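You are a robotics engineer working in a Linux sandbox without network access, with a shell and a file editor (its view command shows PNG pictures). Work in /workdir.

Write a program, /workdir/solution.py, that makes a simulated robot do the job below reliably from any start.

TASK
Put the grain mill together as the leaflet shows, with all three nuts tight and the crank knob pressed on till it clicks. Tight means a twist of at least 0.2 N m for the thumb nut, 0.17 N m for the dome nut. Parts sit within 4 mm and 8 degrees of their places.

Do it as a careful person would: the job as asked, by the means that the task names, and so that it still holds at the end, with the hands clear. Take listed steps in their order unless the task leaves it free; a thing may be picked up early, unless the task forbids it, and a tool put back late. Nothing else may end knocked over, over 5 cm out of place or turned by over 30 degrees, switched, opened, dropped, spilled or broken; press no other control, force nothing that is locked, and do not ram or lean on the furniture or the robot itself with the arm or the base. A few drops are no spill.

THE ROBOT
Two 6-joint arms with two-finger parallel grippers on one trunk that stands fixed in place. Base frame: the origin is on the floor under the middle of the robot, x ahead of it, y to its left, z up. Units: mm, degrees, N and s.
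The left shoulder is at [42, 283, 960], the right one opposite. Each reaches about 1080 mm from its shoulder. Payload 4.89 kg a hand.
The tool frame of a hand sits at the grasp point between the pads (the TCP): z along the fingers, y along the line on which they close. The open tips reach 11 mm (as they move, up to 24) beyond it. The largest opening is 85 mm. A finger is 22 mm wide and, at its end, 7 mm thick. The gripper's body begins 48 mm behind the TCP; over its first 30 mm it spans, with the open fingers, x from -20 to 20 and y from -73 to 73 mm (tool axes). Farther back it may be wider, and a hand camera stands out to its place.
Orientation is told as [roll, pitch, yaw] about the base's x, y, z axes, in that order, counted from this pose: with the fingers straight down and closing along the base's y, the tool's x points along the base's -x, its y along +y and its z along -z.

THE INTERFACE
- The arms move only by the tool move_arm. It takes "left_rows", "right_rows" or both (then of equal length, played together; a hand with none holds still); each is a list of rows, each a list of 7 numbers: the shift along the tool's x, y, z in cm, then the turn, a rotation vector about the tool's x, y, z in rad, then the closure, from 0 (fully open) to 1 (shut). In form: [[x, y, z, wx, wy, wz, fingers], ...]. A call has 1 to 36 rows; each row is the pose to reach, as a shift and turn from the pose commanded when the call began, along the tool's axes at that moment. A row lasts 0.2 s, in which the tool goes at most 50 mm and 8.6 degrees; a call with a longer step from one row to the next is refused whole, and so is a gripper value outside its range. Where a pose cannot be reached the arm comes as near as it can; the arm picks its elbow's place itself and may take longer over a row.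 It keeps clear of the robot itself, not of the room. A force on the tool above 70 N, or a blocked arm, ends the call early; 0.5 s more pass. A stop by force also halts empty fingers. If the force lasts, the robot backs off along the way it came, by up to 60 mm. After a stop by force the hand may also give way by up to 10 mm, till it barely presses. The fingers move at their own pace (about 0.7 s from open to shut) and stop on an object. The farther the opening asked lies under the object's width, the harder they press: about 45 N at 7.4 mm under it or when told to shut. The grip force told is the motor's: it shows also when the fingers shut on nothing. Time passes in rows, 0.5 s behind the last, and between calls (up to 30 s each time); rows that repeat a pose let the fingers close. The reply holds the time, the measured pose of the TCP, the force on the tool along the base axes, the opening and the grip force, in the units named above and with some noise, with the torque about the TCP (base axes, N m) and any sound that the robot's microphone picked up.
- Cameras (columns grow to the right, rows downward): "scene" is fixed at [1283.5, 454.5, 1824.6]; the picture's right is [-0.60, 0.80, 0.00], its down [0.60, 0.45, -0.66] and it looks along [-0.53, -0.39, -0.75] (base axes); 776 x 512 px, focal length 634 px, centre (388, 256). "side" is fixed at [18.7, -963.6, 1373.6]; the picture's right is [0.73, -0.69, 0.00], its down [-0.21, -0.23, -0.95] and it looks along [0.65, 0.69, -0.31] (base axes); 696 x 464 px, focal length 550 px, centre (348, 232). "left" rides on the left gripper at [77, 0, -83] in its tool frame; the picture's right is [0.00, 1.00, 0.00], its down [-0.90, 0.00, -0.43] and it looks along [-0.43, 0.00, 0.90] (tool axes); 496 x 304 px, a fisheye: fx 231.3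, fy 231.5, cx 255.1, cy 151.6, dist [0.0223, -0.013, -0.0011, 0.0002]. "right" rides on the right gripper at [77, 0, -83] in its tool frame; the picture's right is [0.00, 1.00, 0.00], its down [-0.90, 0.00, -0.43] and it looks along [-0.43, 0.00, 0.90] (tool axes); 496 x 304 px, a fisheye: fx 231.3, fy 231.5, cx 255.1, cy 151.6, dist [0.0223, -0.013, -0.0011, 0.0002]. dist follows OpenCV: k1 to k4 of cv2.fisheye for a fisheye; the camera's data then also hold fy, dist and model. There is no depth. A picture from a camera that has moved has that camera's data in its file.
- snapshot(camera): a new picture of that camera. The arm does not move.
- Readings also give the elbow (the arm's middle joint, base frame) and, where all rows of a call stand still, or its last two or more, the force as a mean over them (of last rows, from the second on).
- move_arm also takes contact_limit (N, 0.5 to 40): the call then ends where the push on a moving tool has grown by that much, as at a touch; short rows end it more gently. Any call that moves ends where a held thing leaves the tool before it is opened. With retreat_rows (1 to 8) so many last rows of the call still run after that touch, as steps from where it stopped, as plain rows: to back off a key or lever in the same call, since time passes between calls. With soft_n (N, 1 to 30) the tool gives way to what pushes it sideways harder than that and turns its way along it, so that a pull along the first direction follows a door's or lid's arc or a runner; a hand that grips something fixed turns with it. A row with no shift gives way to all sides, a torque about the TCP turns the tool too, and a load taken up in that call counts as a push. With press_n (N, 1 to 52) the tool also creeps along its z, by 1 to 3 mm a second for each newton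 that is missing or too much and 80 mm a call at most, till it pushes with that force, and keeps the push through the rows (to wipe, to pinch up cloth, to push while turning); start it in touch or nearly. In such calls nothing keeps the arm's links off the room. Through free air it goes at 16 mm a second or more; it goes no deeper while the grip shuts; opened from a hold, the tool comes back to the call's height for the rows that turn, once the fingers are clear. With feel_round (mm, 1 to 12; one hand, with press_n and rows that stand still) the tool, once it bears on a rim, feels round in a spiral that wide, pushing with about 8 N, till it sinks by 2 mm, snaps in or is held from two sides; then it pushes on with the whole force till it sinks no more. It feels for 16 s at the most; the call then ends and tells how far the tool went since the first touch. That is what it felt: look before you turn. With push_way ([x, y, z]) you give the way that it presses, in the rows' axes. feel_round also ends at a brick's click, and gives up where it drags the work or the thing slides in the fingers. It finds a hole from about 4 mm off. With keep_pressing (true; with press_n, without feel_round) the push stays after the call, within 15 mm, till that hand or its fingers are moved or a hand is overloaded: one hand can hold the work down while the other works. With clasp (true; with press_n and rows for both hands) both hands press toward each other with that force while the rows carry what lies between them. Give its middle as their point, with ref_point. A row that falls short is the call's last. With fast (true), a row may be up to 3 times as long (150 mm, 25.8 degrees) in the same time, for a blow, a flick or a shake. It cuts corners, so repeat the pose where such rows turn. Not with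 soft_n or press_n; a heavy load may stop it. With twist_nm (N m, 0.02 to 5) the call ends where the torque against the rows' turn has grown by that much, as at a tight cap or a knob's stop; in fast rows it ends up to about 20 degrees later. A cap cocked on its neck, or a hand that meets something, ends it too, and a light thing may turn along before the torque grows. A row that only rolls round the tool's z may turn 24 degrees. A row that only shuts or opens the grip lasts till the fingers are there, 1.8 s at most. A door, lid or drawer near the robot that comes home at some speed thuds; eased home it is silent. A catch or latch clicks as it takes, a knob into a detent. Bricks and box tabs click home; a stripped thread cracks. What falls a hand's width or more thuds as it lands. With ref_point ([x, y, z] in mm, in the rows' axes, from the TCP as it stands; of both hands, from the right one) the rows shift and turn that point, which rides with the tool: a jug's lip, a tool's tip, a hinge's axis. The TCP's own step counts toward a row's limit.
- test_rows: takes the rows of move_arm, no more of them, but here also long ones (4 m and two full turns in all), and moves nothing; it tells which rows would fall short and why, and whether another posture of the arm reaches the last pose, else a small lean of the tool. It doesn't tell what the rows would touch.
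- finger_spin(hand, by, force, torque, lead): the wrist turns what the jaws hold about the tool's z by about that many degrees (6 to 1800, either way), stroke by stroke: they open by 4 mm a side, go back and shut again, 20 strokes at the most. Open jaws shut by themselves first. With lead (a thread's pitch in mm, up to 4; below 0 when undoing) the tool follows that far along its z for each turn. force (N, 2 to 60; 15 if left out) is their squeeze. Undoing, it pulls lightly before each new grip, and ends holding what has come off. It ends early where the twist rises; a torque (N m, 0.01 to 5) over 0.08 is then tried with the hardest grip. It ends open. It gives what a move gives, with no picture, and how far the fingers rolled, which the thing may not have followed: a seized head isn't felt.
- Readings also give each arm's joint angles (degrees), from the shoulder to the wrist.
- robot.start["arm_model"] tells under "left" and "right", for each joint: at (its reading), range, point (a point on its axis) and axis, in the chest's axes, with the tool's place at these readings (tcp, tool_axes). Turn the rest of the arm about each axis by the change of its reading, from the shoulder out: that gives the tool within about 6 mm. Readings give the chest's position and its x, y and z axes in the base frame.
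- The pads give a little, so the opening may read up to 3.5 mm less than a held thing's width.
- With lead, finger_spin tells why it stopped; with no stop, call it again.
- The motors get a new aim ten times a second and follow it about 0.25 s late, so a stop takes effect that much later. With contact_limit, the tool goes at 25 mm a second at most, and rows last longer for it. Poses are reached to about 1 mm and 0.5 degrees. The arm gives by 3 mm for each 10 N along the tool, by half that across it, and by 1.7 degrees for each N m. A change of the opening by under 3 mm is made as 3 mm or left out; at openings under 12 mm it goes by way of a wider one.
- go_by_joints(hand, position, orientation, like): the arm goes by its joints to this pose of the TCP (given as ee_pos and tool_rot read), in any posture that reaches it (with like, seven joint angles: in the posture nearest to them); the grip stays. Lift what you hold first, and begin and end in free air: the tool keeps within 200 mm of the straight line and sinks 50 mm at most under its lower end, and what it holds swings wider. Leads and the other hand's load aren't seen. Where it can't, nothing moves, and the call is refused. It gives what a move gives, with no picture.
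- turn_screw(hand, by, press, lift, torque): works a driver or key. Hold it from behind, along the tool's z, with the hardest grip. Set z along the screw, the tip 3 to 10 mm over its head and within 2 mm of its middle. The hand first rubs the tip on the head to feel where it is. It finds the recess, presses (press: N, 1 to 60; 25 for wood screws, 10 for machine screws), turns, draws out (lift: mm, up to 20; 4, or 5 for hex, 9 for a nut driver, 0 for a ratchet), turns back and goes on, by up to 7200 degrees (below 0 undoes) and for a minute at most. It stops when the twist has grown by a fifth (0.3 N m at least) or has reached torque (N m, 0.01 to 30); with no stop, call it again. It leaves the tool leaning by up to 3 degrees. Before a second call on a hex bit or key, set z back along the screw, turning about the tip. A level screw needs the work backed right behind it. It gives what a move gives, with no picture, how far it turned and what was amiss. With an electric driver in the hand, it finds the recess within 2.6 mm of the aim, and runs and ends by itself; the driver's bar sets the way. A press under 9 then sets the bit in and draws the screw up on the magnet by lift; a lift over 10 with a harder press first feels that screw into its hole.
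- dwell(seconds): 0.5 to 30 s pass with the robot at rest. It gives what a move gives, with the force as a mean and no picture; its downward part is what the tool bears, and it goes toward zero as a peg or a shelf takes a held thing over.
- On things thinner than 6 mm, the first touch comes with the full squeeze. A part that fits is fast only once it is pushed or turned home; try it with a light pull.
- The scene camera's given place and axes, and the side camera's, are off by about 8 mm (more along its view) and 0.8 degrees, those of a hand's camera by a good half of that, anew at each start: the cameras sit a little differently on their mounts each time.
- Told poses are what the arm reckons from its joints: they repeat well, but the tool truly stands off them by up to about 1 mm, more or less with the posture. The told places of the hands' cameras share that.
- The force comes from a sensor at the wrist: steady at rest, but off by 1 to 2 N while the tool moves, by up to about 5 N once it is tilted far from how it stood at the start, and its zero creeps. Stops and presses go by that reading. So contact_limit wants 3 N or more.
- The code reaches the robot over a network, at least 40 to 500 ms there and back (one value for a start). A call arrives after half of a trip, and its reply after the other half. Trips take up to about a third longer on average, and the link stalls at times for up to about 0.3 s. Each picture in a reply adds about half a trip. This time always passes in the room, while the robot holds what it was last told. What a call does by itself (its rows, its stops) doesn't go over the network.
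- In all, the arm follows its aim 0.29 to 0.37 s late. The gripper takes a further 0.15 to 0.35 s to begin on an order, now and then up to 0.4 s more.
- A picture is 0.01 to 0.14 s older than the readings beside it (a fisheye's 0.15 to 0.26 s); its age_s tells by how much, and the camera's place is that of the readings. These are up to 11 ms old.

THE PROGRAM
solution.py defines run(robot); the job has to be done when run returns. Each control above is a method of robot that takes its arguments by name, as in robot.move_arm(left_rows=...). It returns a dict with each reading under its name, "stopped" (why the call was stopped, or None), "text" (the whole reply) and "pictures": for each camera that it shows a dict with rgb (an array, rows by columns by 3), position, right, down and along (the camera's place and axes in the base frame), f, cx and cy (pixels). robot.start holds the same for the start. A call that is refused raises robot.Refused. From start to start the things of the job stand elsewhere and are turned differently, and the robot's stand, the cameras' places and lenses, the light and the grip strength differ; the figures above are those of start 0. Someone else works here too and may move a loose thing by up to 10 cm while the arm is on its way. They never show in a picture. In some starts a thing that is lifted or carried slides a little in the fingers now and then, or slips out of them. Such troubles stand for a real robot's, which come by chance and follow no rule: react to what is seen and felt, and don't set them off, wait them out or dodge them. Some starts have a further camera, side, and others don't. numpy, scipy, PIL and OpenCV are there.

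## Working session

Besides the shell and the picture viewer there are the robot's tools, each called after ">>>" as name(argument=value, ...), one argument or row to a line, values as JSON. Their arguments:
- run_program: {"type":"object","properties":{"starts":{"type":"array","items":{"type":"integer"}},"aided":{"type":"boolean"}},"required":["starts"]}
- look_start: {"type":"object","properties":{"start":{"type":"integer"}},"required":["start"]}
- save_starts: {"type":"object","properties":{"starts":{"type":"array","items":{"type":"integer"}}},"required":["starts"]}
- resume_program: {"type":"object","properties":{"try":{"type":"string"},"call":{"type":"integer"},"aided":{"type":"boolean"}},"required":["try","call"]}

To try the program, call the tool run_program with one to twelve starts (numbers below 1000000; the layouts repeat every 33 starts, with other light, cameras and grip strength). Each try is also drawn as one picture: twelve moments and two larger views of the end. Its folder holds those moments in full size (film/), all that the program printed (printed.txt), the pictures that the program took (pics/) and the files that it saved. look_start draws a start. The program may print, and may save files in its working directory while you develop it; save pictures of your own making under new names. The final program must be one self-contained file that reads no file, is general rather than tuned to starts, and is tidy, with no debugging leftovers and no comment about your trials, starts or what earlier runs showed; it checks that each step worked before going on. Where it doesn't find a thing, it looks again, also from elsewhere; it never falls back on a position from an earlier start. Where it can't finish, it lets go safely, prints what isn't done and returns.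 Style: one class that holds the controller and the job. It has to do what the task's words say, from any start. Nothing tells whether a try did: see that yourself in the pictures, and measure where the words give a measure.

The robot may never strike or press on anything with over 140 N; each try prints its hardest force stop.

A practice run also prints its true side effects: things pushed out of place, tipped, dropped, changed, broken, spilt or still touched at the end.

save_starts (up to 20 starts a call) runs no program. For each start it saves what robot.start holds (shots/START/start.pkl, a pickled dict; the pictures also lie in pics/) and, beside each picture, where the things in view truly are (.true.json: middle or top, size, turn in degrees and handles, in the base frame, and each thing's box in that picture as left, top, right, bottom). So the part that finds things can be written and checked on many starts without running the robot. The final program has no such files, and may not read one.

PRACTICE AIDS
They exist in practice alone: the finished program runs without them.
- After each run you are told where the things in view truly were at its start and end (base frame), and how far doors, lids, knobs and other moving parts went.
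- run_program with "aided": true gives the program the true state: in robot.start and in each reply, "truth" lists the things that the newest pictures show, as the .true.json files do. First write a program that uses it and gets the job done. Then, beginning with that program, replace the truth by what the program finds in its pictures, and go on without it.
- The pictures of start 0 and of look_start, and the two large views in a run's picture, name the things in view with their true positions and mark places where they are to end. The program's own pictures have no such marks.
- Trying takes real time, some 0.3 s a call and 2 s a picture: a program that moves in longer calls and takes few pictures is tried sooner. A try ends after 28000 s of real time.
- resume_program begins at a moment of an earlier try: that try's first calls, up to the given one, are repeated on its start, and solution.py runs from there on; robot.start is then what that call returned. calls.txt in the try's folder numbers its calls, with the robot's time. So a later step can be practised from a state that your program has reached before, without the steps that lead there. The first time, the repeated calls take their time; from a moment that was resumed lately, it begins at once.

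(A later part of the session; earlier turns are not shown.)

```bash
cd /workdir/src; cat e_motion.py
```

```text
class Trouble(Exception):
    """A step did not work out."""


PARKED = {hand: (vec(430, 430 * side, 1180), DOWN) for hand, side in SIDE.items()}


class MillJob:
    """Controls the arms and works through the leaflet."""

    def __init__(self, robot):
        self.robot = robot
        self.state = robot.start
        self.closure = {hand: closure_for(self.opening(hand)) for hand in SIDE}
        self.aim = {hand: self.pose(hand) for hand in SIDE}
        self.aim_age = {hand: 1 for hand in SIDE}
        self.held = {hand: None for hand in SIDE}
        self.told_mount = {hand: compose(inverse(self.pose(hand)), told_eye(robot.start["pictures"][hand])) for hand in SIDE}
        self.mount = {}
        self.parts = {name: Record(name=name, kind=KINDS[kind], look=LOOKS[kind], shape=SHAPES[kind], pose=None, seat=None,
                                   lost_at=None, views=[], misses=[]) for name, kind in PART_KINDS.items()}
        self.body = self.parts["body"]
        self.fixtures = {}
        self.mill_lost = False
        self.undone = []

    # ------------------------------------------------------------ readings and moves

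    def command(self, control, **arguments):
        """Makes a call and tells why it was stopped; a held part that is gone is trouble."""
        self.state = getattr(self.robot, control)(**arguments)
        for hand, hold in self.held.items():
            if hold and self.opening(hand) < hold.width - min(hold.width / 2, 9):
                hold.part.pose, hold.part.lost_at, hold.part.views = None, self.held_pose(hand)[0], []
                self.held[hand] = None
                for each in SIDE:
                    self.track_aim(each)
                raise Trouble(f"the {hold.part.name} slipped out of the fingers")
        return self.state["stopped"]

    def pose(self, hand):
        angles = self.state[hand + "_tool_rot"]
        return vec(*self.state[hand + "_ee_pos"]), Rotation.from_euler("xyz", angles, degrees=True).as_matrix() @ DOWN

    def opening(self, hand):
        return self.state[hand + "_opening"]

    def force(self, hand):
        return vec(*self.state[hand + "_force"])

    def held_pose(self, hand):
        return compose(self.pose(hand), self.held[hand].pose)

    def track_aim(self, hand, aim=None):
        """Keeps the pose that a hand is told to hold, from which its next rows count.

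        The joints stick a little, so the readings scatter round that pose and are averaged into it."""
        position, matrix = self.pose(hand)
        if aim is None or self.miss(hand, aim) > 3:
            self.aim[hand], self.aim_age[hand] = (position, matrix), 1
            return False
        self.aim_age[hand] = min(self.aim_age[hand] + 1, 5)
        gain = 1 / self.aim_age[hand]
        self.aim[hand] = aim[0] + gain * (position - aim[0]), aim[1] @ turn(gain * turn_of(aim[1].T @ matrix))
        return True

    def play(self, paths, **options):
        """Sends each hand along its stack of poses, a row for each; tells why it was stopped."""
        done, total = 0, len(next(iter(paths.values()))[0])
        while done < total:
            rows = {}
            for hand, (positions, matrices) in paths.items():
                shift, matrix = compose(inverse(self.aim[hand]), (positions[done:done + 36], matrices[done:done + 36]))
                rows[hand] = np.column_stack([shift / 10, np.radians(turn_of(matrix)),
                                              np.full(len(shift), self.closure[hand])])
            if any(np.linalg.norm(row[0, :3]) > 4.95 or np.linalg.norm(row[0, 3:6]) > 0.149 for row in rows.values()):
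                return "fell short"
            wide = np.max([np.linalg.norm(row[:, 3:6], axis=1) for row in rows.values()], axis=0) > 2.9
            count = int(wide.argmax()) if wide.any() else len(wide)
            stopped = self.command("move_arm", **{hand + "_rows": row[:count].tolist() for hand, row in rows.items()},
                                   **options)
            done += count
            for hand, (positions, matrices) in paths.items():
                last = done - 1
                if stopped:
                    last = np.linalg.norm(positions - self.pose(hand)[0], axis=1).argmin()
                    way = unit(positions[-1] - self.aim[hand][0])
                    self.track_aim(hand, (positions[last] + way * (way @ (self.pose(hand)[0] - positions[last])),
                                          matrices[last]))
                else:
                    self.track_aim(hand, (positions[last], matrices[last]))
            if stopped:
                return stopped
        return None

    @staticmethod
    def paced(ways, rest):
        """Turns ways (positions, matrices, mm per row) into rows that start and end gently."""
        clocks = {}
        for hand, (positions, matrices, pace) in ways.items():
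            angles = np.linalg.norm(turn_of(np.swapaxes(matrices[:-1], 1, 2) @ matrices[1:]), axis=1)
            costs = np.maximum(np.linalg.norm(np.diff(positions, axis=0), axis=1) / pace, angles / 7.5)
            clocks[hand] = np.append(0, np.cumsum(costs + 1e-6))
        longest = max(clock[-1] for clock in clocks.values())
        if longest < 1:
            speeds = [1] + [0] * rest
        else:
            speeds = [0.5] + [1] * int(np.ceil(longest - 1.2)) + [0.5, 0.2] + [0] * rest
        share = np.cumsum(speeds) / np.sum(speeds)
        paths = {}
        for hand, (positions, matrices, _) in ways.items():
            place = np.interp(share * clocks[hand][-1], clocks[hand], np.arange(len(positions)))
            index = np.minimum(place.astype(int), len(positions) - 2)
            part = (place - index)[:, None]
            step = turn_of(np.swapaxes(matrices[index], 1, 2) @ matrices[index + 1])
            paths[hand] = (positions[index] + part * (positions[index + 1] - positions[index]),
                           matrices[index] @ turn(part * step))
        return paths

    def glide(self, goals, pace=25.0, rest=1, **options):
        """Moves the hands on straight lines, at pace mm per row."""
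        ways = {hand: (np.array([self.aim[hand][0], goal[0]]), np.array([self.aim[hand][1], goal[1]]), pace)
                for hand, goal in goals.items()}
        return self.play(self.paced(ways, rest), **options)

    def shift(self, hand, by, pace=25.0, **options):
        position, matrix = self.aim[hand]
        return self.glide({hand: (position + by, matrix)}, pace, **options)

    def miss(self, hand, goal):
        position, matrix = self.pose(hand)
        return np.linalg.norm(position - goal[0]) + np.linalg.norm(turn_of(matrix.T @ goal[1]))

    def settle(self, hand, goal):
        """Takes out what a long move leaves between a hand and its goal."""
        if self.miss(hand, goal) > 1.4:
            self.glide({hand: goal}, 10)

    def set_jaws(self, hands, opening):
        self.closure.update({hand: closure_for(opening) for hand in hands})
        self.command("move_arm", **{hand + "_rows": [[0] * 6 + [self.closure[hand]]] * 2 for hand in hands})

    def roll(self, hand, angle, step, pitch=0.0, **options):
        """Rolls the tool about its z, by step degrees a row, following a thread of this pitch."""
        angles = np.linspace(0, angle, int(abs(angle) / step) + 2)[1:]
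        rows = [[0, 0, pitch * each / 3600, 0, 0, np.radians(each), self.closure[hand]] for each in angles]
        stopped = self.command("move_arm", **{hand + "_rows": rows}, **options)
        self.track_aim(hand)
        return stopped

    def downward(self, hand):
        return (-self.aim[hand][1].T @ UP).tolist()

    def press(self, hand, force, rows, **options):
        """Pushes straight down with a steady force."""
        self.command("move_arm", **{hand + "_rows": [[0] * 6 + [self.closure[hand]]] * rows}, press_n=force,
                     push_way=self.downward(hand), **options)
        self.track_aim(hand)

    # ------------------------------------------------------------ free travel

    def blocks(self, without=()):
        """Everything that stands in the hands' way."""
        held = [hold.part.name for hold in self.held.values() if hold]
        blocks = [COUNTER_BLOCK] + [each for name, pose in self.fixtures.items() for each in part_blocks(FIXTURES[name], pose)]
        for part in self.parts.values():
            if part.pose is not None and part.name not in held and part.name not in without:
                blocks += part_blocks(part.kind, part.pose)
        return np.array(blocks)

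    def tool_balls(self, hand):
        """The gripper as it is now, and what it holds."""
        hold = self.held[hand]
        balls = gripper_balls(np.clip(self.opening(hand), 0, FULL_OPENING))
        if hold:
            return np.vstack([balls, np.column_stack([carried(hold.pose, hold.part.kind.balls[:, :3]),
                                                      hold.part.kind.balls[:, 3]])])
        return np.vstack([balls, gripper_balls(FULL_OPENING * (1 - self.closure[hand]))])

    def route(self, hand, goal):
        """A way to the goal over everything between, upright at both ends; None if out of reach."""
        start = self.aim[hand]
        (yaw, tilt), (end_yaw, end_tilt) = split_turn(start[1] @ DOWN), split_turn(goal[1] @ DOWN)
        blocks, balls = self.blocks(), self.tool_balls(hand)
        length = np.linalg.norm((goal[0] - start[0])[:2])
        for spin in sorted(wrap(end_yaw - yaw) + vec(0, 360, -360), key=abs):
            effort = length + 2 * abs(spin) + 2 * np.linalg.norm(end_tilt - tilt)
            share = np.linspace(0, 1, int(effort / 10) + 2)
            matrices = turn(tilt + np.outer(share, end_tilt - tilt)) @ rot_z(yaw + share * spin) @ DOWN
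            positions = start[0] + np.outer(share, goal[0] - start[0])
            roll = arm_posture(hand, (positions, matrices)).roll
            if abs(np.diff(roll)).max() > 90:
                continue
            centres, radii = hand_balls(hand, (positions, matrices), balls)
            for margin in (28, 18, 10, 5):
                heights = positions[:, 2] + np.maximum(lift_needed(blocks, centres, radii + margin), 0)
                heights = (heights - effort * abs(share[:, None] - share)).max(1)
                heights = np.minimum(np.maximum.accumulate(heights), np.maximum.accumulate(heights[::-1])[::-1])
                way = np.column_stack([positions[:, :2], heights])
                if reach_margin(hand, (way, matrices)).min() > -3:
                    pace = np.concatenate([[22], np.full(len(share) - 1, 42 if margin > 15 else 20), [22]])
                    return np.vstack([start[0], way, goal[0]]), np.concatenate([[start[1]], matrices, [goal[1]]]), pace
        return None

    def travel(self, goals, rest=1):
        """Brings the hands to their goals through free air."""
        for _ in range(3):
            ways = {hand: self.route(hand, goal) for hand, goal in goals.items()}
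            if any(way is None for way in ways.values()):
                raise Trouble("no free way to a pose")
            stopped = self.play(self.paced(ways, rest))
            if stopped and stopped != "fell short" and "left the tool" not in stopped:
                raise Trouble("stopped on the way: " + stopped)
            if all(self.miss(hand, goal) < 9 for hand, goal in goals.items()):
                return
        raise Trouble("a pose was not reached")

    def park(self, hand):
        if self.miss(hand, PARKED[hand]) > 30:
            self.travel({hand: PARKED[hand]}, rest=0)

    # ------------------------------------------------------------ planning grips

    def room(self, hand, poses, openings, blocks):
        """Least distance between the gripper and the blocks; the tips may come 4 mm nearer."""
        balls = [gripper_balls(opening) for opening in openings]
        for ball in balls:
            ball[:12, 3] -= 4
        centres, radii = hand_balls(hand, poses, np.vstack(balls))
        blocks = blocks[block_offsets(blocks, poses[0].mean(0))[0] < 330]
        return np.concatenate([gaps(blocks, centres[k:k + 64], radii).min(-1) for k in range(0, len(centres), 64)])

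    def rate(self, hand, poses, openings, blocks, rise, allowed=True):
        """Scores tool poses by the room round the gripper and the reach up to rise over them."""
        reach = np.minimum(reach_margin(hand, poses), reach_margin(hand, raised(poses, rise)))
        score = np.full(len(reach), -np.inf)
        fine = (reach > 0) & allowed
        if fine.any():
            room = self.room(hand, (poses[0][fine], poses[1][fine]), openings, blocks)
            score[fine] = np.where(room > 2, 7 - 60 / np.clip(room, 1, 12) - 120 / np.minimum(reach[fine] + 10, 60), -np.inf)
        return score

    def seat_of(self, step):
        return compose(self.parts[step.on].pose, step.seat)

    def plan_grip(self, step):
        """The best hand and grip to take a part from where it lies to its seat."""
        part = self.parts[step.name]
        kind, best, rise = part.kind, None, step.gates.max() + 10
        blocks = self.blocks(without=[part.name])
        pose = levelled(part.pose) if kind.round else part.pose
        poses = [pose, compose(pose, (kind.height * UP, DOWN))] if kind.reversible else [pose]
        starts, goals = spun(poses, kind.spins), spun([self.seat_of(step)], kind.fits)
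        for grip, hand, play in product(sorted(kind.grips, key=lambda grip: grip.cost), SIDE, (kind.play, 8)):
            cost = grip.cost + (kind.play - play) / 2
            if best and best.score > -cost:
                continue
            takes, puts = compose(starts, grip.pose), compose(raised(goals, grip.drop), grip.pose)
            slope, tilt = abs(takes[1][:, 2, 1]), slant(takes[1] @ DOWN)
            take = self.rate(hand, takes, (kind.width, kind.width + play), blocks, 60, (slope < 0.27) & (tilt < 70))
            if take.max() == -np.inf:
                continue
            for matrix in part.misses:
                take -= 15 * (np.einsum("nij,ij->n", takes[1], matrix) > 2.8)
            put = self.rate(hand, puts, (kind.width, kind.width + 8), blocks, rise)
            roll = arm_posture(hand, takes).roll[:, None], arm_posture(hand, puts).roll
            score = ((take - (tilt / 40) ** 2 - (slope / 0.12) ** 2)[:, None] + put - cost
                     - (abs(roll[0] - roll[1]) + abs(roll[0]) / 2) / 120)
            i, j = np.unravel_index(score.argmax(), score.shape)
            if score[i, j] > (best.score if best else -np.inf):
                best = Record(score=score[i, j], hand=hand, grip=grip, play=play, start=(starts[0][i], starts[1][i]))
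        return best
```

```bash
cd /workdir/src; cat f_look.py g_handle.py
```

```text
    # ------------------------------------------------------------ looking

    def snapshot(self, hand):
        picture = self.robot.snapshot(camera=hand)["pictures"][hand]
        return new_view(picture, compose(told_eye(picture), inverse(self.told_mount[hand])), self.opening(hand))

    def look(self, hand):
        """Takes a view; what the hand holds is measured in it and then left out of it."""
        view, hold = develop(self.snapshot(hand), self.mount[hand]), self.held[hand]
        if hold:
            self.gauge(hold, [(view, self.mount[hand])])
            blank_out(view.clear, view, hold.part.shape, compose(view.tool, hold.pose))
        return view

    def gauge(self, hold, sights):
        """Measures how a part lies in the fingers: about as it was, unless it has clearly slid."""
        shape = hold.part.shape
        hold.pose = fit(shape, hold.pose, sights, (1.5, 0.5, 1.5, 1.5, 4, 1.5))
        hold.score = edge_score(shape, hold.pose, sights)
        slid = []
        for x, z, angle in product((-4, 0, 4), (-2, 2, 6), (-12, 0, 12)):
            start = compose((vec(x, 0, z), rot_y(angle)), hold.pose)
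            pose = fit(shape, start, sights, (4, 0.5, 4, 1.5, 10, 1.5), spreads=(4, 2.5, 1.5, 1, 1))
            slid.append(Record(pose=pose, score=edge_score(shape, pose, sights)))
        best = max(slid, key=lambda found: found.score)
        if best.score > 1.15 * hold.score + 0.03:
            hold.pose, hold.score = best.pose, best.score

    def view_pose(self, hand, target, distance, earlier=(), without=(), toward=None):
        """A free pose near the present one that shows the target from a side not seen earlier, or from a given one."""
        spins, leans, extra = [a.ravel() for a in np.meshgrid(np.arange(-180, 180, 15), (0, -20, 20, -35), (0, 40, 90, 150))]
        matrices = rot_z(spins) @ rot_y(leans) @ DOWN
        sights = matrices @ SIGHT
        eyes = target - (distance + extra[:, None]) * sights
        poses = eyes - matrices @ EYE[0], matrices
        centres, radii = hand_balls(hand, poses, self.tool_balls(hand))
        reach = np.minimum(reach_margin(hand, poses), reach_margin(hand, raised(poses, 30)))
        free = (reach > 5) & (lift_needed(self.blocks(), centres, radii + 16) <= 0)
        line = target - sights[:, None] * np.arange(30, 200, 8)[:, None]
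        screened = (gaps(self.blocks(without), line, 6) < 0).sum(1) > 1
        rolls = arm_posture(hand, poses).roll - arm_posture(hand, self.aim[hand]).roll
        cost = extra / 20 + abs(leans) / 15 + abs(rolls) / 45 + 8 * screened
        for view in earlier:
            cost += np.maximum(35 - angle_between(sights, target - view.eye[0]), 0) / 4
        if toward is not None:
            cost += angle_between(sights, toward) / 2
        for k in np.argsort(cost):
            if free[k] and self.route(hand, (poses[0][k], matrices[k])) is not None:
                return poses[0][k], matrices[k]
        return None

    def inspect(self, hand, targets, distance, earlier=(), **options):
        """Takes a view of each target, every one from another side."""
        views = []
        self.park(OTHER[hand])
        for target in targets:
            pose = self.view_pose(hand, target, distance, [*earlier, *views][-3:], **options)
            if pose is not None:
                self.travel({hand: pose}, rest=3)
                views.append(self.look(hand))
        return views

    # ------------------------------------------------------------ finding things

    def scene(self, without=()):
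        """What a loose thing may rest on, and what may hide it."""
        def blocks_of(names):
            return [each for name in names if name not in without and self.parts[name].pose is not None
                    for each in part_blocks(self.parts[name].kind, self.parts[name].pose)]

        mill = ["body"] + [name for name in ("bed stone", "runner stone") if self.parts[name].seat is not None]
        fixed = [each for name, pose in self.fixtures.items() if "board" in name for each in part_blocks(FIXTURES[name], pose)]
        return Record(ground=np.array([COUNTER_BLOCK] + fixed + blocks_of(mill)),
                      screens=np.array([COUNTER_BLOCK] + blocks_of(["body", "tray", "casing", "hopper"])))

    def find(self, name, spots, views):
        """The pose of the one thing of this name round the spots."""
        fits = search(LOOKS[name], spots, views, self.scene([name]))
        if not fits or fits[0].score < 0.15:
            raise Trouble(f"the {name} was not found")
        return fits[0].pose

    def identify(self, names, zone, views):
        """Finds loose parts in a zone, the surest first, as each one found makes the rest easier."""
        for least in (0.42, 0.32, 0):
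            missing = [self.parts[name] for name in names if self.parts[name].pose is None]
            if not missing:
                return
            scene, fits = self.scene(), {}
            known = np.array([COUNTER_BLOCK] + [each for part in self.parts.values() if part.pose is not None
                                                for each in part_blocks(part.kind, part.pose)])
            for part in missing:
                if id(part.look) not in fits:
                    found = search(part.look, sweep(part.look, zone, views, scene, 5), views, scene)
                    fits[id(part.look)] = [each for each in found if gaps(known, each.centre, 0) > 1]
            for name, found in assign({part.name: fits[id(part.look)] for part in missing}).items():
                part = self.parts[name]
                if found.score > max(least, part.look.least):
                    part.pose = found.pose
                    account_for(views, part.shape, part.pose)

    def survey(self):
        """Flies both cameras over the work place, which also shows how they sit on the hands."""
        taken = {hand: [] for hand in SIDE}
        for stop in SURVEY:
            goals = {hand: (vec(x, y, SURVEY_HEIGHT), rot_z(yaw) @ DOWN) for hand, (x, y, yaw) in stop.items()}
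            if self.mount:
                self.travel(goals, rest=3)
            else:
                self.glide(goals, 42, rest=3)
            for hand in SIDE:
                taken[hand].append(self.snapshot(hand))
        self.mount = self.mount or {hand: calibrate(taken[hand]) for hand in SIDE}
        return [develop(view, self.mount[hand]) for hand in SIDE for view in taken[hand]]

    def take_stock(self):
        """Finds the body, the boards, what stands round them, and the parts."""
        views = self.survey()
        self.body.pose = self.find("body", sweep(LOOKS["body"], WORK_PLACE, views, self.scene(), 3), views)
        beside = self.body.pose[0][:2] + [[-80, -310], [80, -150]]
        board = self.find("small board", sweep(LOOKS["small board"], beside, views, self.scene(), 3), views)
        for name, fixture in FIXTURES.items():
            self.fixtures[name] = self.find(name, [board[0] + fixture.place + SHAPES[name].centre], views)
        self.parts["spindle"].pose = self.spindle_in_block(views)
        self.sort_out(views)

    def spindle_in_block(self, views):
        board = self.fixtures["long board"]
        return self.find("spindle", [point_of(board, (60, -55, 96))], views)[0], board[1]

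    def sort_out(self, views):
        """Finds the parts whose places are not known, on and round the two boards."""
        small, long = self.fixtures["small board"], self.fixtures["long board"]
        self.discount(views)
        self.identify(BIG_PARTS, long[0][:2] + [[-130, -280], [130, 300]], views)
        zone = small[0][:2] + [[-130, -190], [150, 170]]
        self.identify(LONG_PARTS, zone, views)
        if any(self.parts[name].pose is None for name in LONG_PARTS + SMALL_PARTS):
            near = self.inspect("right", carried(small, vec(-60, 10, 18, -60, -70, 18, 80, -70, 18, 80, 10, 18).reshape(4, 3)), 190)
            self.discount(near)
            self.identify(LONG_PARTS + SMALL_PARTS, zone, views + near)

    def discount(self, views):
        """Leaves what is known out of the search in these views."""
        for name in ("sponge", "leaflet"):
            account_for(views, SHAPES[name], self.fixtures[name])
        for part in self.parts.values():
            if part.pose is not None:
                account_for(views, part.shape, part.pose)

    def hunt(self, part, last, attempt):
        """Looks for a part that is not where it was: round its last place, then everywhere."""
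        part.pose = None
        if last is not None and attempt < 2:
            hand, middle = nearer_hand(last), np.append(last[:2], MAT + 15)
            ring = middle + circle(60, 0, 3 + attempt)
            views = self.inspect(hand, ring, 240 + 40 * attempt, part.views)
            self.discount(views)
            self.identify([part.name], middle[:2] + np.array([[-1, -1], [1, 1]]) * (130 + 90 * attempt), views)
            return
        for name in BIG_PARTS + LONG_PARTS + SMALL_PARTS:
            if self.parts[name].seat is None:
                self.parts[name].pose = None
        views = self.survey()
        self.sort_out(views)
        self.identify([part.name], self.fixtures["small board"][0][:2] + [[-130, -280], [300, 950]], views)

    def confirm(self, part, hand):
        """Measures a loose part from two sides; tells whether it is where it was thought to be."""
        centre = point_of(part.pose, part.shape.centre)
        part.views = self.inspect(hand, [centre] * 2, 125 + 0.8 * part.shape.size, part.views, without=[part.name])
        scene = self.scene([part.name])
        fits = search(part.look, [centre], part.views, scene, part.look.reach + 8)
        if not fits or fits[0].score < part.look.least:
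            return False
        kind = PART_KINDS[part.name]
        for rival in [rival for group in LOOKALIKES if kind in group for rival in group if rival != kind]:
            if search(LOOKS[rival], [fits[0].centre], part.views, scene)[0].score > 1.3 * fits[0].score:
                return False
        part.pose = self.keyed(part, fits[0].pose)
        return True

    def keyed(self, part, pose):
        """The spindle's squares are too small to see; they lie as the block holds them."""
        return (pose[0], self.fixtures["long board"][1]) if part.name == "spindle" else pose

    def locate(self, part, hand=None):
        """Makes sure of a loose part's pose, searching for it where it has gone."""
        last = part.lost_at
        for attempt in range(4):
            if part.pose is not None:
                last = part.pose[0]
                if self.confirm(part, hand if hand and not attempt else nearer_hand(last)):
                    return
            if attempt < 3:
                self.hunt(part, last, attempt)
        raise Trouble(f"the {part.name} was not found")

    # ------------------------------------------------------------ measuring the mill

    def set_mill(self, pose):
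        self.body.pose = pose
        for part in self.parts.values():
            if part.seat is not None:
                part.pose = compose(pose, part.seat)

    def measure(self, part, views, slack, focus=None, spread=3, start=None):
        """Fits a part of the mill among the others; gives its pose and how well it shows there."""
        start = start or part.pose
        others = [(other.shape, compose(inverse(start), other.pose)) for other in self.parts.values()
                  if other is not part and (other is self.body or other.seat is not None)]
        shape, sights = amid(part.shape, others, focus), sights_of(views)
        pose = fit(shape, start, sights, slack, spreads=(spread, 2.5, 2, 1.5, 1, 1))
        return Record(pose=pose, score=edge_score(shape, pose, sights))

    def measure_mill(self, views):
        found = max((self.measure(self.body, views, (4, 4, 1.5, 0.25, 0.25, 3), spread=spread) for spread in (3, 6)),
                    key=lambda found: found.score)
        if found.score < 0.15:
            self.mill_lost = True
            raise Trouble("the mill is not where it was")
        self.set_mill(found.pose)

    def find_mill_again(self):
        last = self.body.pose
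        views = self.inspect(nearer_hand(last[0]), last[0] + circle(60, 75, 3), 330)
        zone = last[0][:2] + [[-130, -130], [130, 130]]
        pose = self.find("body", sweep(LOOKS["body"], zone, views, self.scene(["body"]), 3), views)
        self.set_mill((pose[0], last[1] @ rot_z(wrap(yaw_of(pose[1]) - yaw_of(last[1]), 90))))
        self.mill_lost = False

    def measure_seat(self, step, views):
        """The pose of a step's seat, going by what shows round its mouth."""
        self.measure_mill(views)
        if step.on == "crank":
            self.measure_spin(self.parts["crank"], views, range(-12, 13, 6))
        return compose(self.measure(self.parts[step.on], views, FIRM, (step.mouth, step.around)).pose, step.seat)

    def measure_spin(self, part, views, spins, focus=None):
        """Finds how a part is turned about the spindle, trying these turns from how it was."""
        fits = [self.measure(part, views, (1, 1, 0.5, 0.3, 0.3, 5), focus, 4, compose(part.pose, placed(yaw=spin)))
                for spin in spins]
        best = max(fits, key=lambda found: found.score * (0.3 + paint_score(part.shape, found.pose, sights_of(views))))
        self.seat(part, placed(*part.seat[0], yaw_of(self.body.pose[1].T @ best.pose[1])))

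    def seat(self, part, seat):
        """Counts a part as sitting so in the mill's frame."""
        part.seat, part.pose = seat, compose(self.body.pose, seat)

    def look_at(self, part, count=2, earlier=()):
        """Views of a part of the mill, with the mill measured anew."""
        top = point_of(part.pose, part.shape.centre * [1, 1, 2])
        views = self.inspect(self.nearest_hand(top), [top] * count, 115 + 0.6 * part.shape.size, earlier, without=[part.name])
        self.measure_mill(views)
        return views

    def nearest_hand(self, point):
        return min(SIDE, key=lambda hand: np.linalg.norm(self.aim[hand][0] - point))

    def check_seat(self, part):
        """Makes sure by sight that a part sits in its seat; gives the views."""
        views = []
        for _ in range(2):
            views += self.look_at(part, earlier=views)
            found = self.measure(part, views, (2.5, 2.5, 2.5, 4, 4, 3))
            shift, matrix = compose(inverse(part.pose), found.pose)
            if found.score > 0.6 * part.look.least and np.linalg.norm(shift) < 3.2 and slant(matrix) < 6:
                return views
        part.seat, part.views = None, []
        raise Trouble(f"the {part.name} is not in its seat")

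    def find_front(self):
        """The body looks the same from both sides when seen from above, so its opening is looked into."""
        sides = sorted((compose(self.body.pose, placed(yaw=yaw)) for yaw in (0, 180)), key=lambda pose: -pose[1][:, 1] @ (1, 0.3, 0))
        for pose in sides * 2:
            face = point_of(pose, (0, -75, 45))
            views = self.inspect(nearer_hand(face - 100 * pose[1][:, 1]), [face], 230, toward=pose[1][:, 1] - UP)
            ratio = views and angle_between(-pose[1][:, 1], views[0].eye[0] - face) < 58 and darkness(views[0], pose)
            if ratio:
                self.set_mill(pose if ratio < 0.52 else compose(pose, placed(yaw=180)))
                self.measure_mill(views)
                return
        raise Trouble("the body's opening was not seen")

    # ------------------------------------------------------------ taking and setting down

    def reach_for(self, step):
        """Brings an open hand over a part that is still where it was seen; gives the plan for the grip."""
        part, doubted = self.parts[step.name], None
        for _ in range(4):
            plan = part.pose is not None and self.plan_grip(step)
            self.locate(part, plan and plan.hand)
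            plan = self.plan_grip(step)
            if not plan:
                raise Trouble(f"there is no room to grip the {part.name}")
            self.park(OTHER[plan.hand])
            self.closure[plan.hand] = closure_for(part.kind.width + plan.play)
            self.travel({plan.hand: raised(compose(plan.start, plan.grip.pose), 40)}, rest=3)
            before, after = sights_of(part.views), sights_of([self.look(plan.hand)])
            pose = self.keyed(part, refit(part.look, part.pose, before + after, self.scene([part.name])).pose)
            unmoved = doubted is not None and np.linalg.norm(doubted - part.pose[0]) < 3
            if unmoved or edge_score(part.shape, pose, after) > 0.4 * edge_score(part.shape, pose, before):
                plan.start, part.pose = compose(compose(pose, inverse(part.pose)), plan.start), pose
                return plan
            doubted = part.pose[0]
        raise Trouble(f"the {part.name} does not stay in its place")

    def pick(self, step):
        """Takes a step's part up; gives the hand that holds it."""
        part, plan = self.parts[step.name], self.reach_for(step)
        hand, take = plan.hand, compose(plan.start, plan.grip.pose)
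        self.glide({hand: take}, 5, contact_limit=8)
        if self.miss(hand, take) < 4:
            self.set_jaws([hand], 0)
        if self.miss(hand, take) > 4 or abs(self.opening(hand) - part.kind.width) > 3.5:
            part.misses.append(take[1])
            raise Trouble(f"the grip on the {part.name} missed")
        planned = inverse(plan.grip.pose)
        position = compose(inverse(self.pose(hand)), plan.start)[0]
        self.held[hand] = Record(part=part, pose=(position * [1, 0, 1] + planned[0] * [0, 1, 0], planned[1]),
                                 width=self.opening(hand), drop=plan.grip.drop, origin=plan.start)
        self.shift(hand, 36 * UP, 8, rest=0)
        return hand

    def holding_at(self, hand, pose, height=0.0):
        """The tool pose that holds the part so high over a pose."""
        return raised(compose(pose, inverse(self.held[hand].pose)), height)

    def descend(self, hand, goal, gates, lowest):
        """Lets the held part down over a goal till it touches, slowly at the gates; tells how high it then is."""
        heights = np.arange(self.held_pose(hand)[0][2] - goal[0][2], lowest - 1, -1.0)
        if len(heights) > 1:
            slow = (abs(heights[1:, None] - gates).min(1) < 4) | (heights[1:] < lowest + 10)
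            positions, matrix = self.holding_at(hand, goal, heights)
            way = positions, np.array([matrix] * len(heights)), np.where(slow, 1.3, 5)
            self.play(self.paced({hand: way}, 1), contact_limit=5)
        return self.held_pose(hand)[0][2] - goal[0][2]

    def release(self, hand):
        hold, pose = self.held[hand], self.held_pose(hand)
        self.held[hand], hold.part.pose = None, pose
        self.set_jaws([hand], max(hold.width + 9, 14))

    def let_go(self, hand):
        """Puts what a hand holds back where it was taken, or takes the fingers off what they grip."""
        hold = self.held[hand]
        if hold:
            self.travel({hand: self.holding_at(hand, hold.origin, 36)})
            self.descend(hand, hold.origin, vec(30, 12), -4)
            self.release(hand)
        elif self.closure[hand] == 1 and self.opening(hand) > 2:
            self.set_jaws([hand], self.opening(hand) + 9)

    # ------------------------------------------------------------ putting parts in

    def best_spin(self, hand, step):
        """How to turn the held part in its seat, so that the hand has room and reach."""
        hold = self.held[hand]
        kind = hold.part.kind
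        puts = self.holding_at(hand, spun([self.seat_of(step)], kind.fits), hold.drop)
        score = self.rate(hand, puts, (hold.width, hold.width + 8), self.blocks(), step.gates.max() + 10)
        score -= abs(arm_posture(hand, puts).roll - arm_posture(hand, self.aim[hand]).roll) / 120
        if score.max() == -np.inf:
            raise Trouble(f"the {step.name} cannot be put in from this grip")
        return kind.fits[score.argmax()]

    def peer_past(self, hand, step, goal):
        """Looks at a seat with the held part drawn aside, from over everything that the mill could put in the way."""
        over, balls = self.holding_at(hand, goal, step.gates.max()), self.held[hand].part.kind.balls
        away = unit(over[1][:, 0] * [-1, -1, 0])
        aside = over[0] + away * (20 + (balls[:, 3] - balls[:, :3] @ goal[1].T @ away).max()), over[1]
        centres, radii = hand_balls(hand, aside, self.tool_balls(hand))
        least = max(lift_needed(self.blocks(), centres, radii + 12), 0)
        for lift in (max(COUNTER + 205 - (centres[:, 2] - radii).min(), least), least):
            if self.route(hand, raised(aside, lift)) is not None:
                self.travel({hand: raised(aside, lift)}, rest=3)
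                return [self.look(hand)]
        return self.inspect(hand, [point_of(self.parts[step.on].pose, step.mouth)], 220)

    def aim_at_seat(self, hand, step):
        """Brings the held part over its seat and measures both; gives the pose that it is to take."""
        spin = placed(yaw=self.best_spin(hand, step))
        views = self.peer_past(hand, step, compose(self.seat_of(step), spin))
        goal = compose(self.measure_seat(step, views), spin)
        self.travel({hand: self.holding_at(hand, goal, step.gates.max() + 8)}, rest=3)
        goal = compose(self.measure_seat(step, views + [self.look(hand)]), spin)
        self.settle(hand, self.holding_at(hand, goal, step.gates.max() + 8))
        return goal

    def wiggle(self, hand):
        """Twists the held part to and fro under a light push, till its square drops in."""
        start = self.held_pose(hand)
        for first, last in ((0, 48), (48, -48), (-48, 0)):
            now = self.held_pose(hand)[0], start[1]
            poses = self.holding_at(hand, spun([now], np.linspace(first, last, abs(last - first) // 4 + 1)[1:]))
            self.play({hand: poses}, press_n=4, push_way=self.downward(hand))
            self.track_aim(hand)
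            if start[0][2] - self.held_pose(hand)[0][2] > 3:
                return

    def work_in(self, hand, step, goal):
        """Lowers the held part into its seat, feeling for the way where it catches; tells whether it got there."""
        drop, stuck = self.held[hand].drop, np.inf
        for _ in range(len(step.gates) + 2):
            height = self.descend(hand, goal, step.gates, drop - 3 if drop else -6)
            if height < drop + min(3, step.gates.min() / 2):
                return True
            if height > stuck - 1.5:
                return False
            stuck = height
            if step.keyed and height < step.gates.min() + 3:
                self.wiggle(hand)
            else:
                self.press(hand, 8, 3, feel_round=3)
            position, matrix = self.held_pose(hand)
            goal = np.append(position[:2], goal[0][2]), rot_z(yaw_of(matrix))
        return False

    def put_in(self, name):
        """Takes a part and sets it in its seat."""
        step, part = STEPS[name], self.parts[name]
        hand = self.pick(step)
        for _ in range(3):
            goal = self.aim_at_seat(hand, step)
            if self.work_in(hand, step, goal):
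                self.release(hand)
                seat = compose(inverse(self.body.pose), self.seat_of(step))
                self.seat(part, placed(*seat[0], yaw_of(self.body.pose[1].T @ part.pose[1])))
                return
            self.glide({hand: raised(self.aim[hand], goal[0][2] + step.gates.max() + 8 - self.held_pose(hand)[0][2])}, 8)
        raise Trouble(f"the {name} does not go into its seat")

    # ------------------------------------------------------------ moving the mill

    @staticmethod
    def spare_reach(pose):
        """How much reach upright hands have to spare over the three nuts of a mill that stands so."""
        spots = carried(pose, np.array([[POST, 0, 245], [-POST, 0, 245], [0, 0, 290]]))
        return np.max([reach_margin(hand, (spots, np.broadcast_to(DOWN, spots.shape + (3,)))) for hand in SIDE], 0).min(-1)

    def best_site(self):
        """A free place between the boards where the nuts are in reach and the opening faces the robot."""
        board = self.fixtures["small board"][0]
        places = np.array([(board[0] + x, board[1] + y, COUNTER) for x in range(-45, 40, 5) for y in range(180, 280, 5)])
        sites = places, np.broadcast_to(rot_z(-90), (len(places), 3, 3))
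        balls = self.body.kind.balls[self.body.kind.balls[:, 2] == 0]
        blocks = self.blocks(without=["body"])[1:]
        room = gaps(blocks[block_offsets(blocks, places.mean(0))[0] < 200], carried(sites, balls[:, :3]), 0).min(-1)
        score = (np.minimum(self.spare_reach(sites), 25) + np.minimum(room, 20) + 3 * np.minimum(room, 6)
                 - np.linalg.norm(places - self.body.pose[0], axis=1) / 10)
        return places[score.argmax()], rot_z(-90)

    def carry_mill(self, goal):
        """Lifts the body by its two posts, a hand on each, and sets it down a quarter turn at most from how it was."""
        start = self.body.pose
        share, spin = np.linspace(0, 1, 12), wrap(yaw_of(goal[1]) - yaw_of(start[1]))
        way = start[0] + np.outer(share, (goal[0] - start[0]) * [1, 1, 0]), start[1] @ rot_z(spin * share)
        balls = self.body.kind.balls
        lift = np.clip(lift_needed(self.blocks(without=["body"])[1:], carried(way, balls[:, :3]), balls[:, 3]).max(), 0, 60) + 10
        grips, backs = {}, {}
        for hand, side in SIDE.items():
            matrix = rot_z(180 + 115 * side) @ rot_y(-40) @ DOWN
            posts = carried(way, vec(side * POST * np.sign(way[1][6, 1, 0]), 0, 172)[None])[:, 0]
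            grips[hand] = posts - matrix[:, 2] * (tip_reach(8) - 12), matrix
            backs[hand] = 15 * UP - 40 * matrix[:, 2]
            self.closure[hand] = closure_for(32)
        self.travel({hand: (places[0] + backs[hand], matrix) for hand, (places, matrix) in grips.items()})
        if not self.glide({hand: (places[0], matrix) for hand, (places, matrix) in grips.items()}, 5, contact_limit=8):
            self.set_jaws(SIDE, 0)
        if all(abs(self.opening(hand) - 8) < 3 for hand in SIDE):
            self.glide({hand: raised(self.aim[hand], lift) for hand in SIDE}, 8)
            self.play(self.paced({hand: (places + lift * UP, np.array([matrix] * len(places)), 8)
                                  for hand, (places, matrix) in grips.items()}, 1))
            self.glide({hand: (places[-1] - 1.5 * UP, matrix) for hand, (places, matrix) in grips.items()}, 2.5)
            self.set_mill((way[0][-1], way[1][-1]))
        self.set_jaws(SIDE, 32)
        self.glide({hand: (self.aim[hand][0] + backs[hand], self.aim[hand][1]) for hand in SIDE})

    def site_mill(self):
        """Turns and moves the body where its nuts would be out of reach or its opening faces away."""
        for _ in range(5):
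            spin = wrap(-90 - yaw_of(self.body.pose[1]))
            if abs(spin) < 30 and self.spare_reach(self.body.pose) > 4:
                return
            goal = self.best_site()
            self.carry_mill(goal if abs(spin) < 105 else (goal[0], self.body.pose[1] @ rot_z(90 * np.sign(spin))))
            self.look_at(self.body)
        raise Trouble("the body could not be brought into reach")
```

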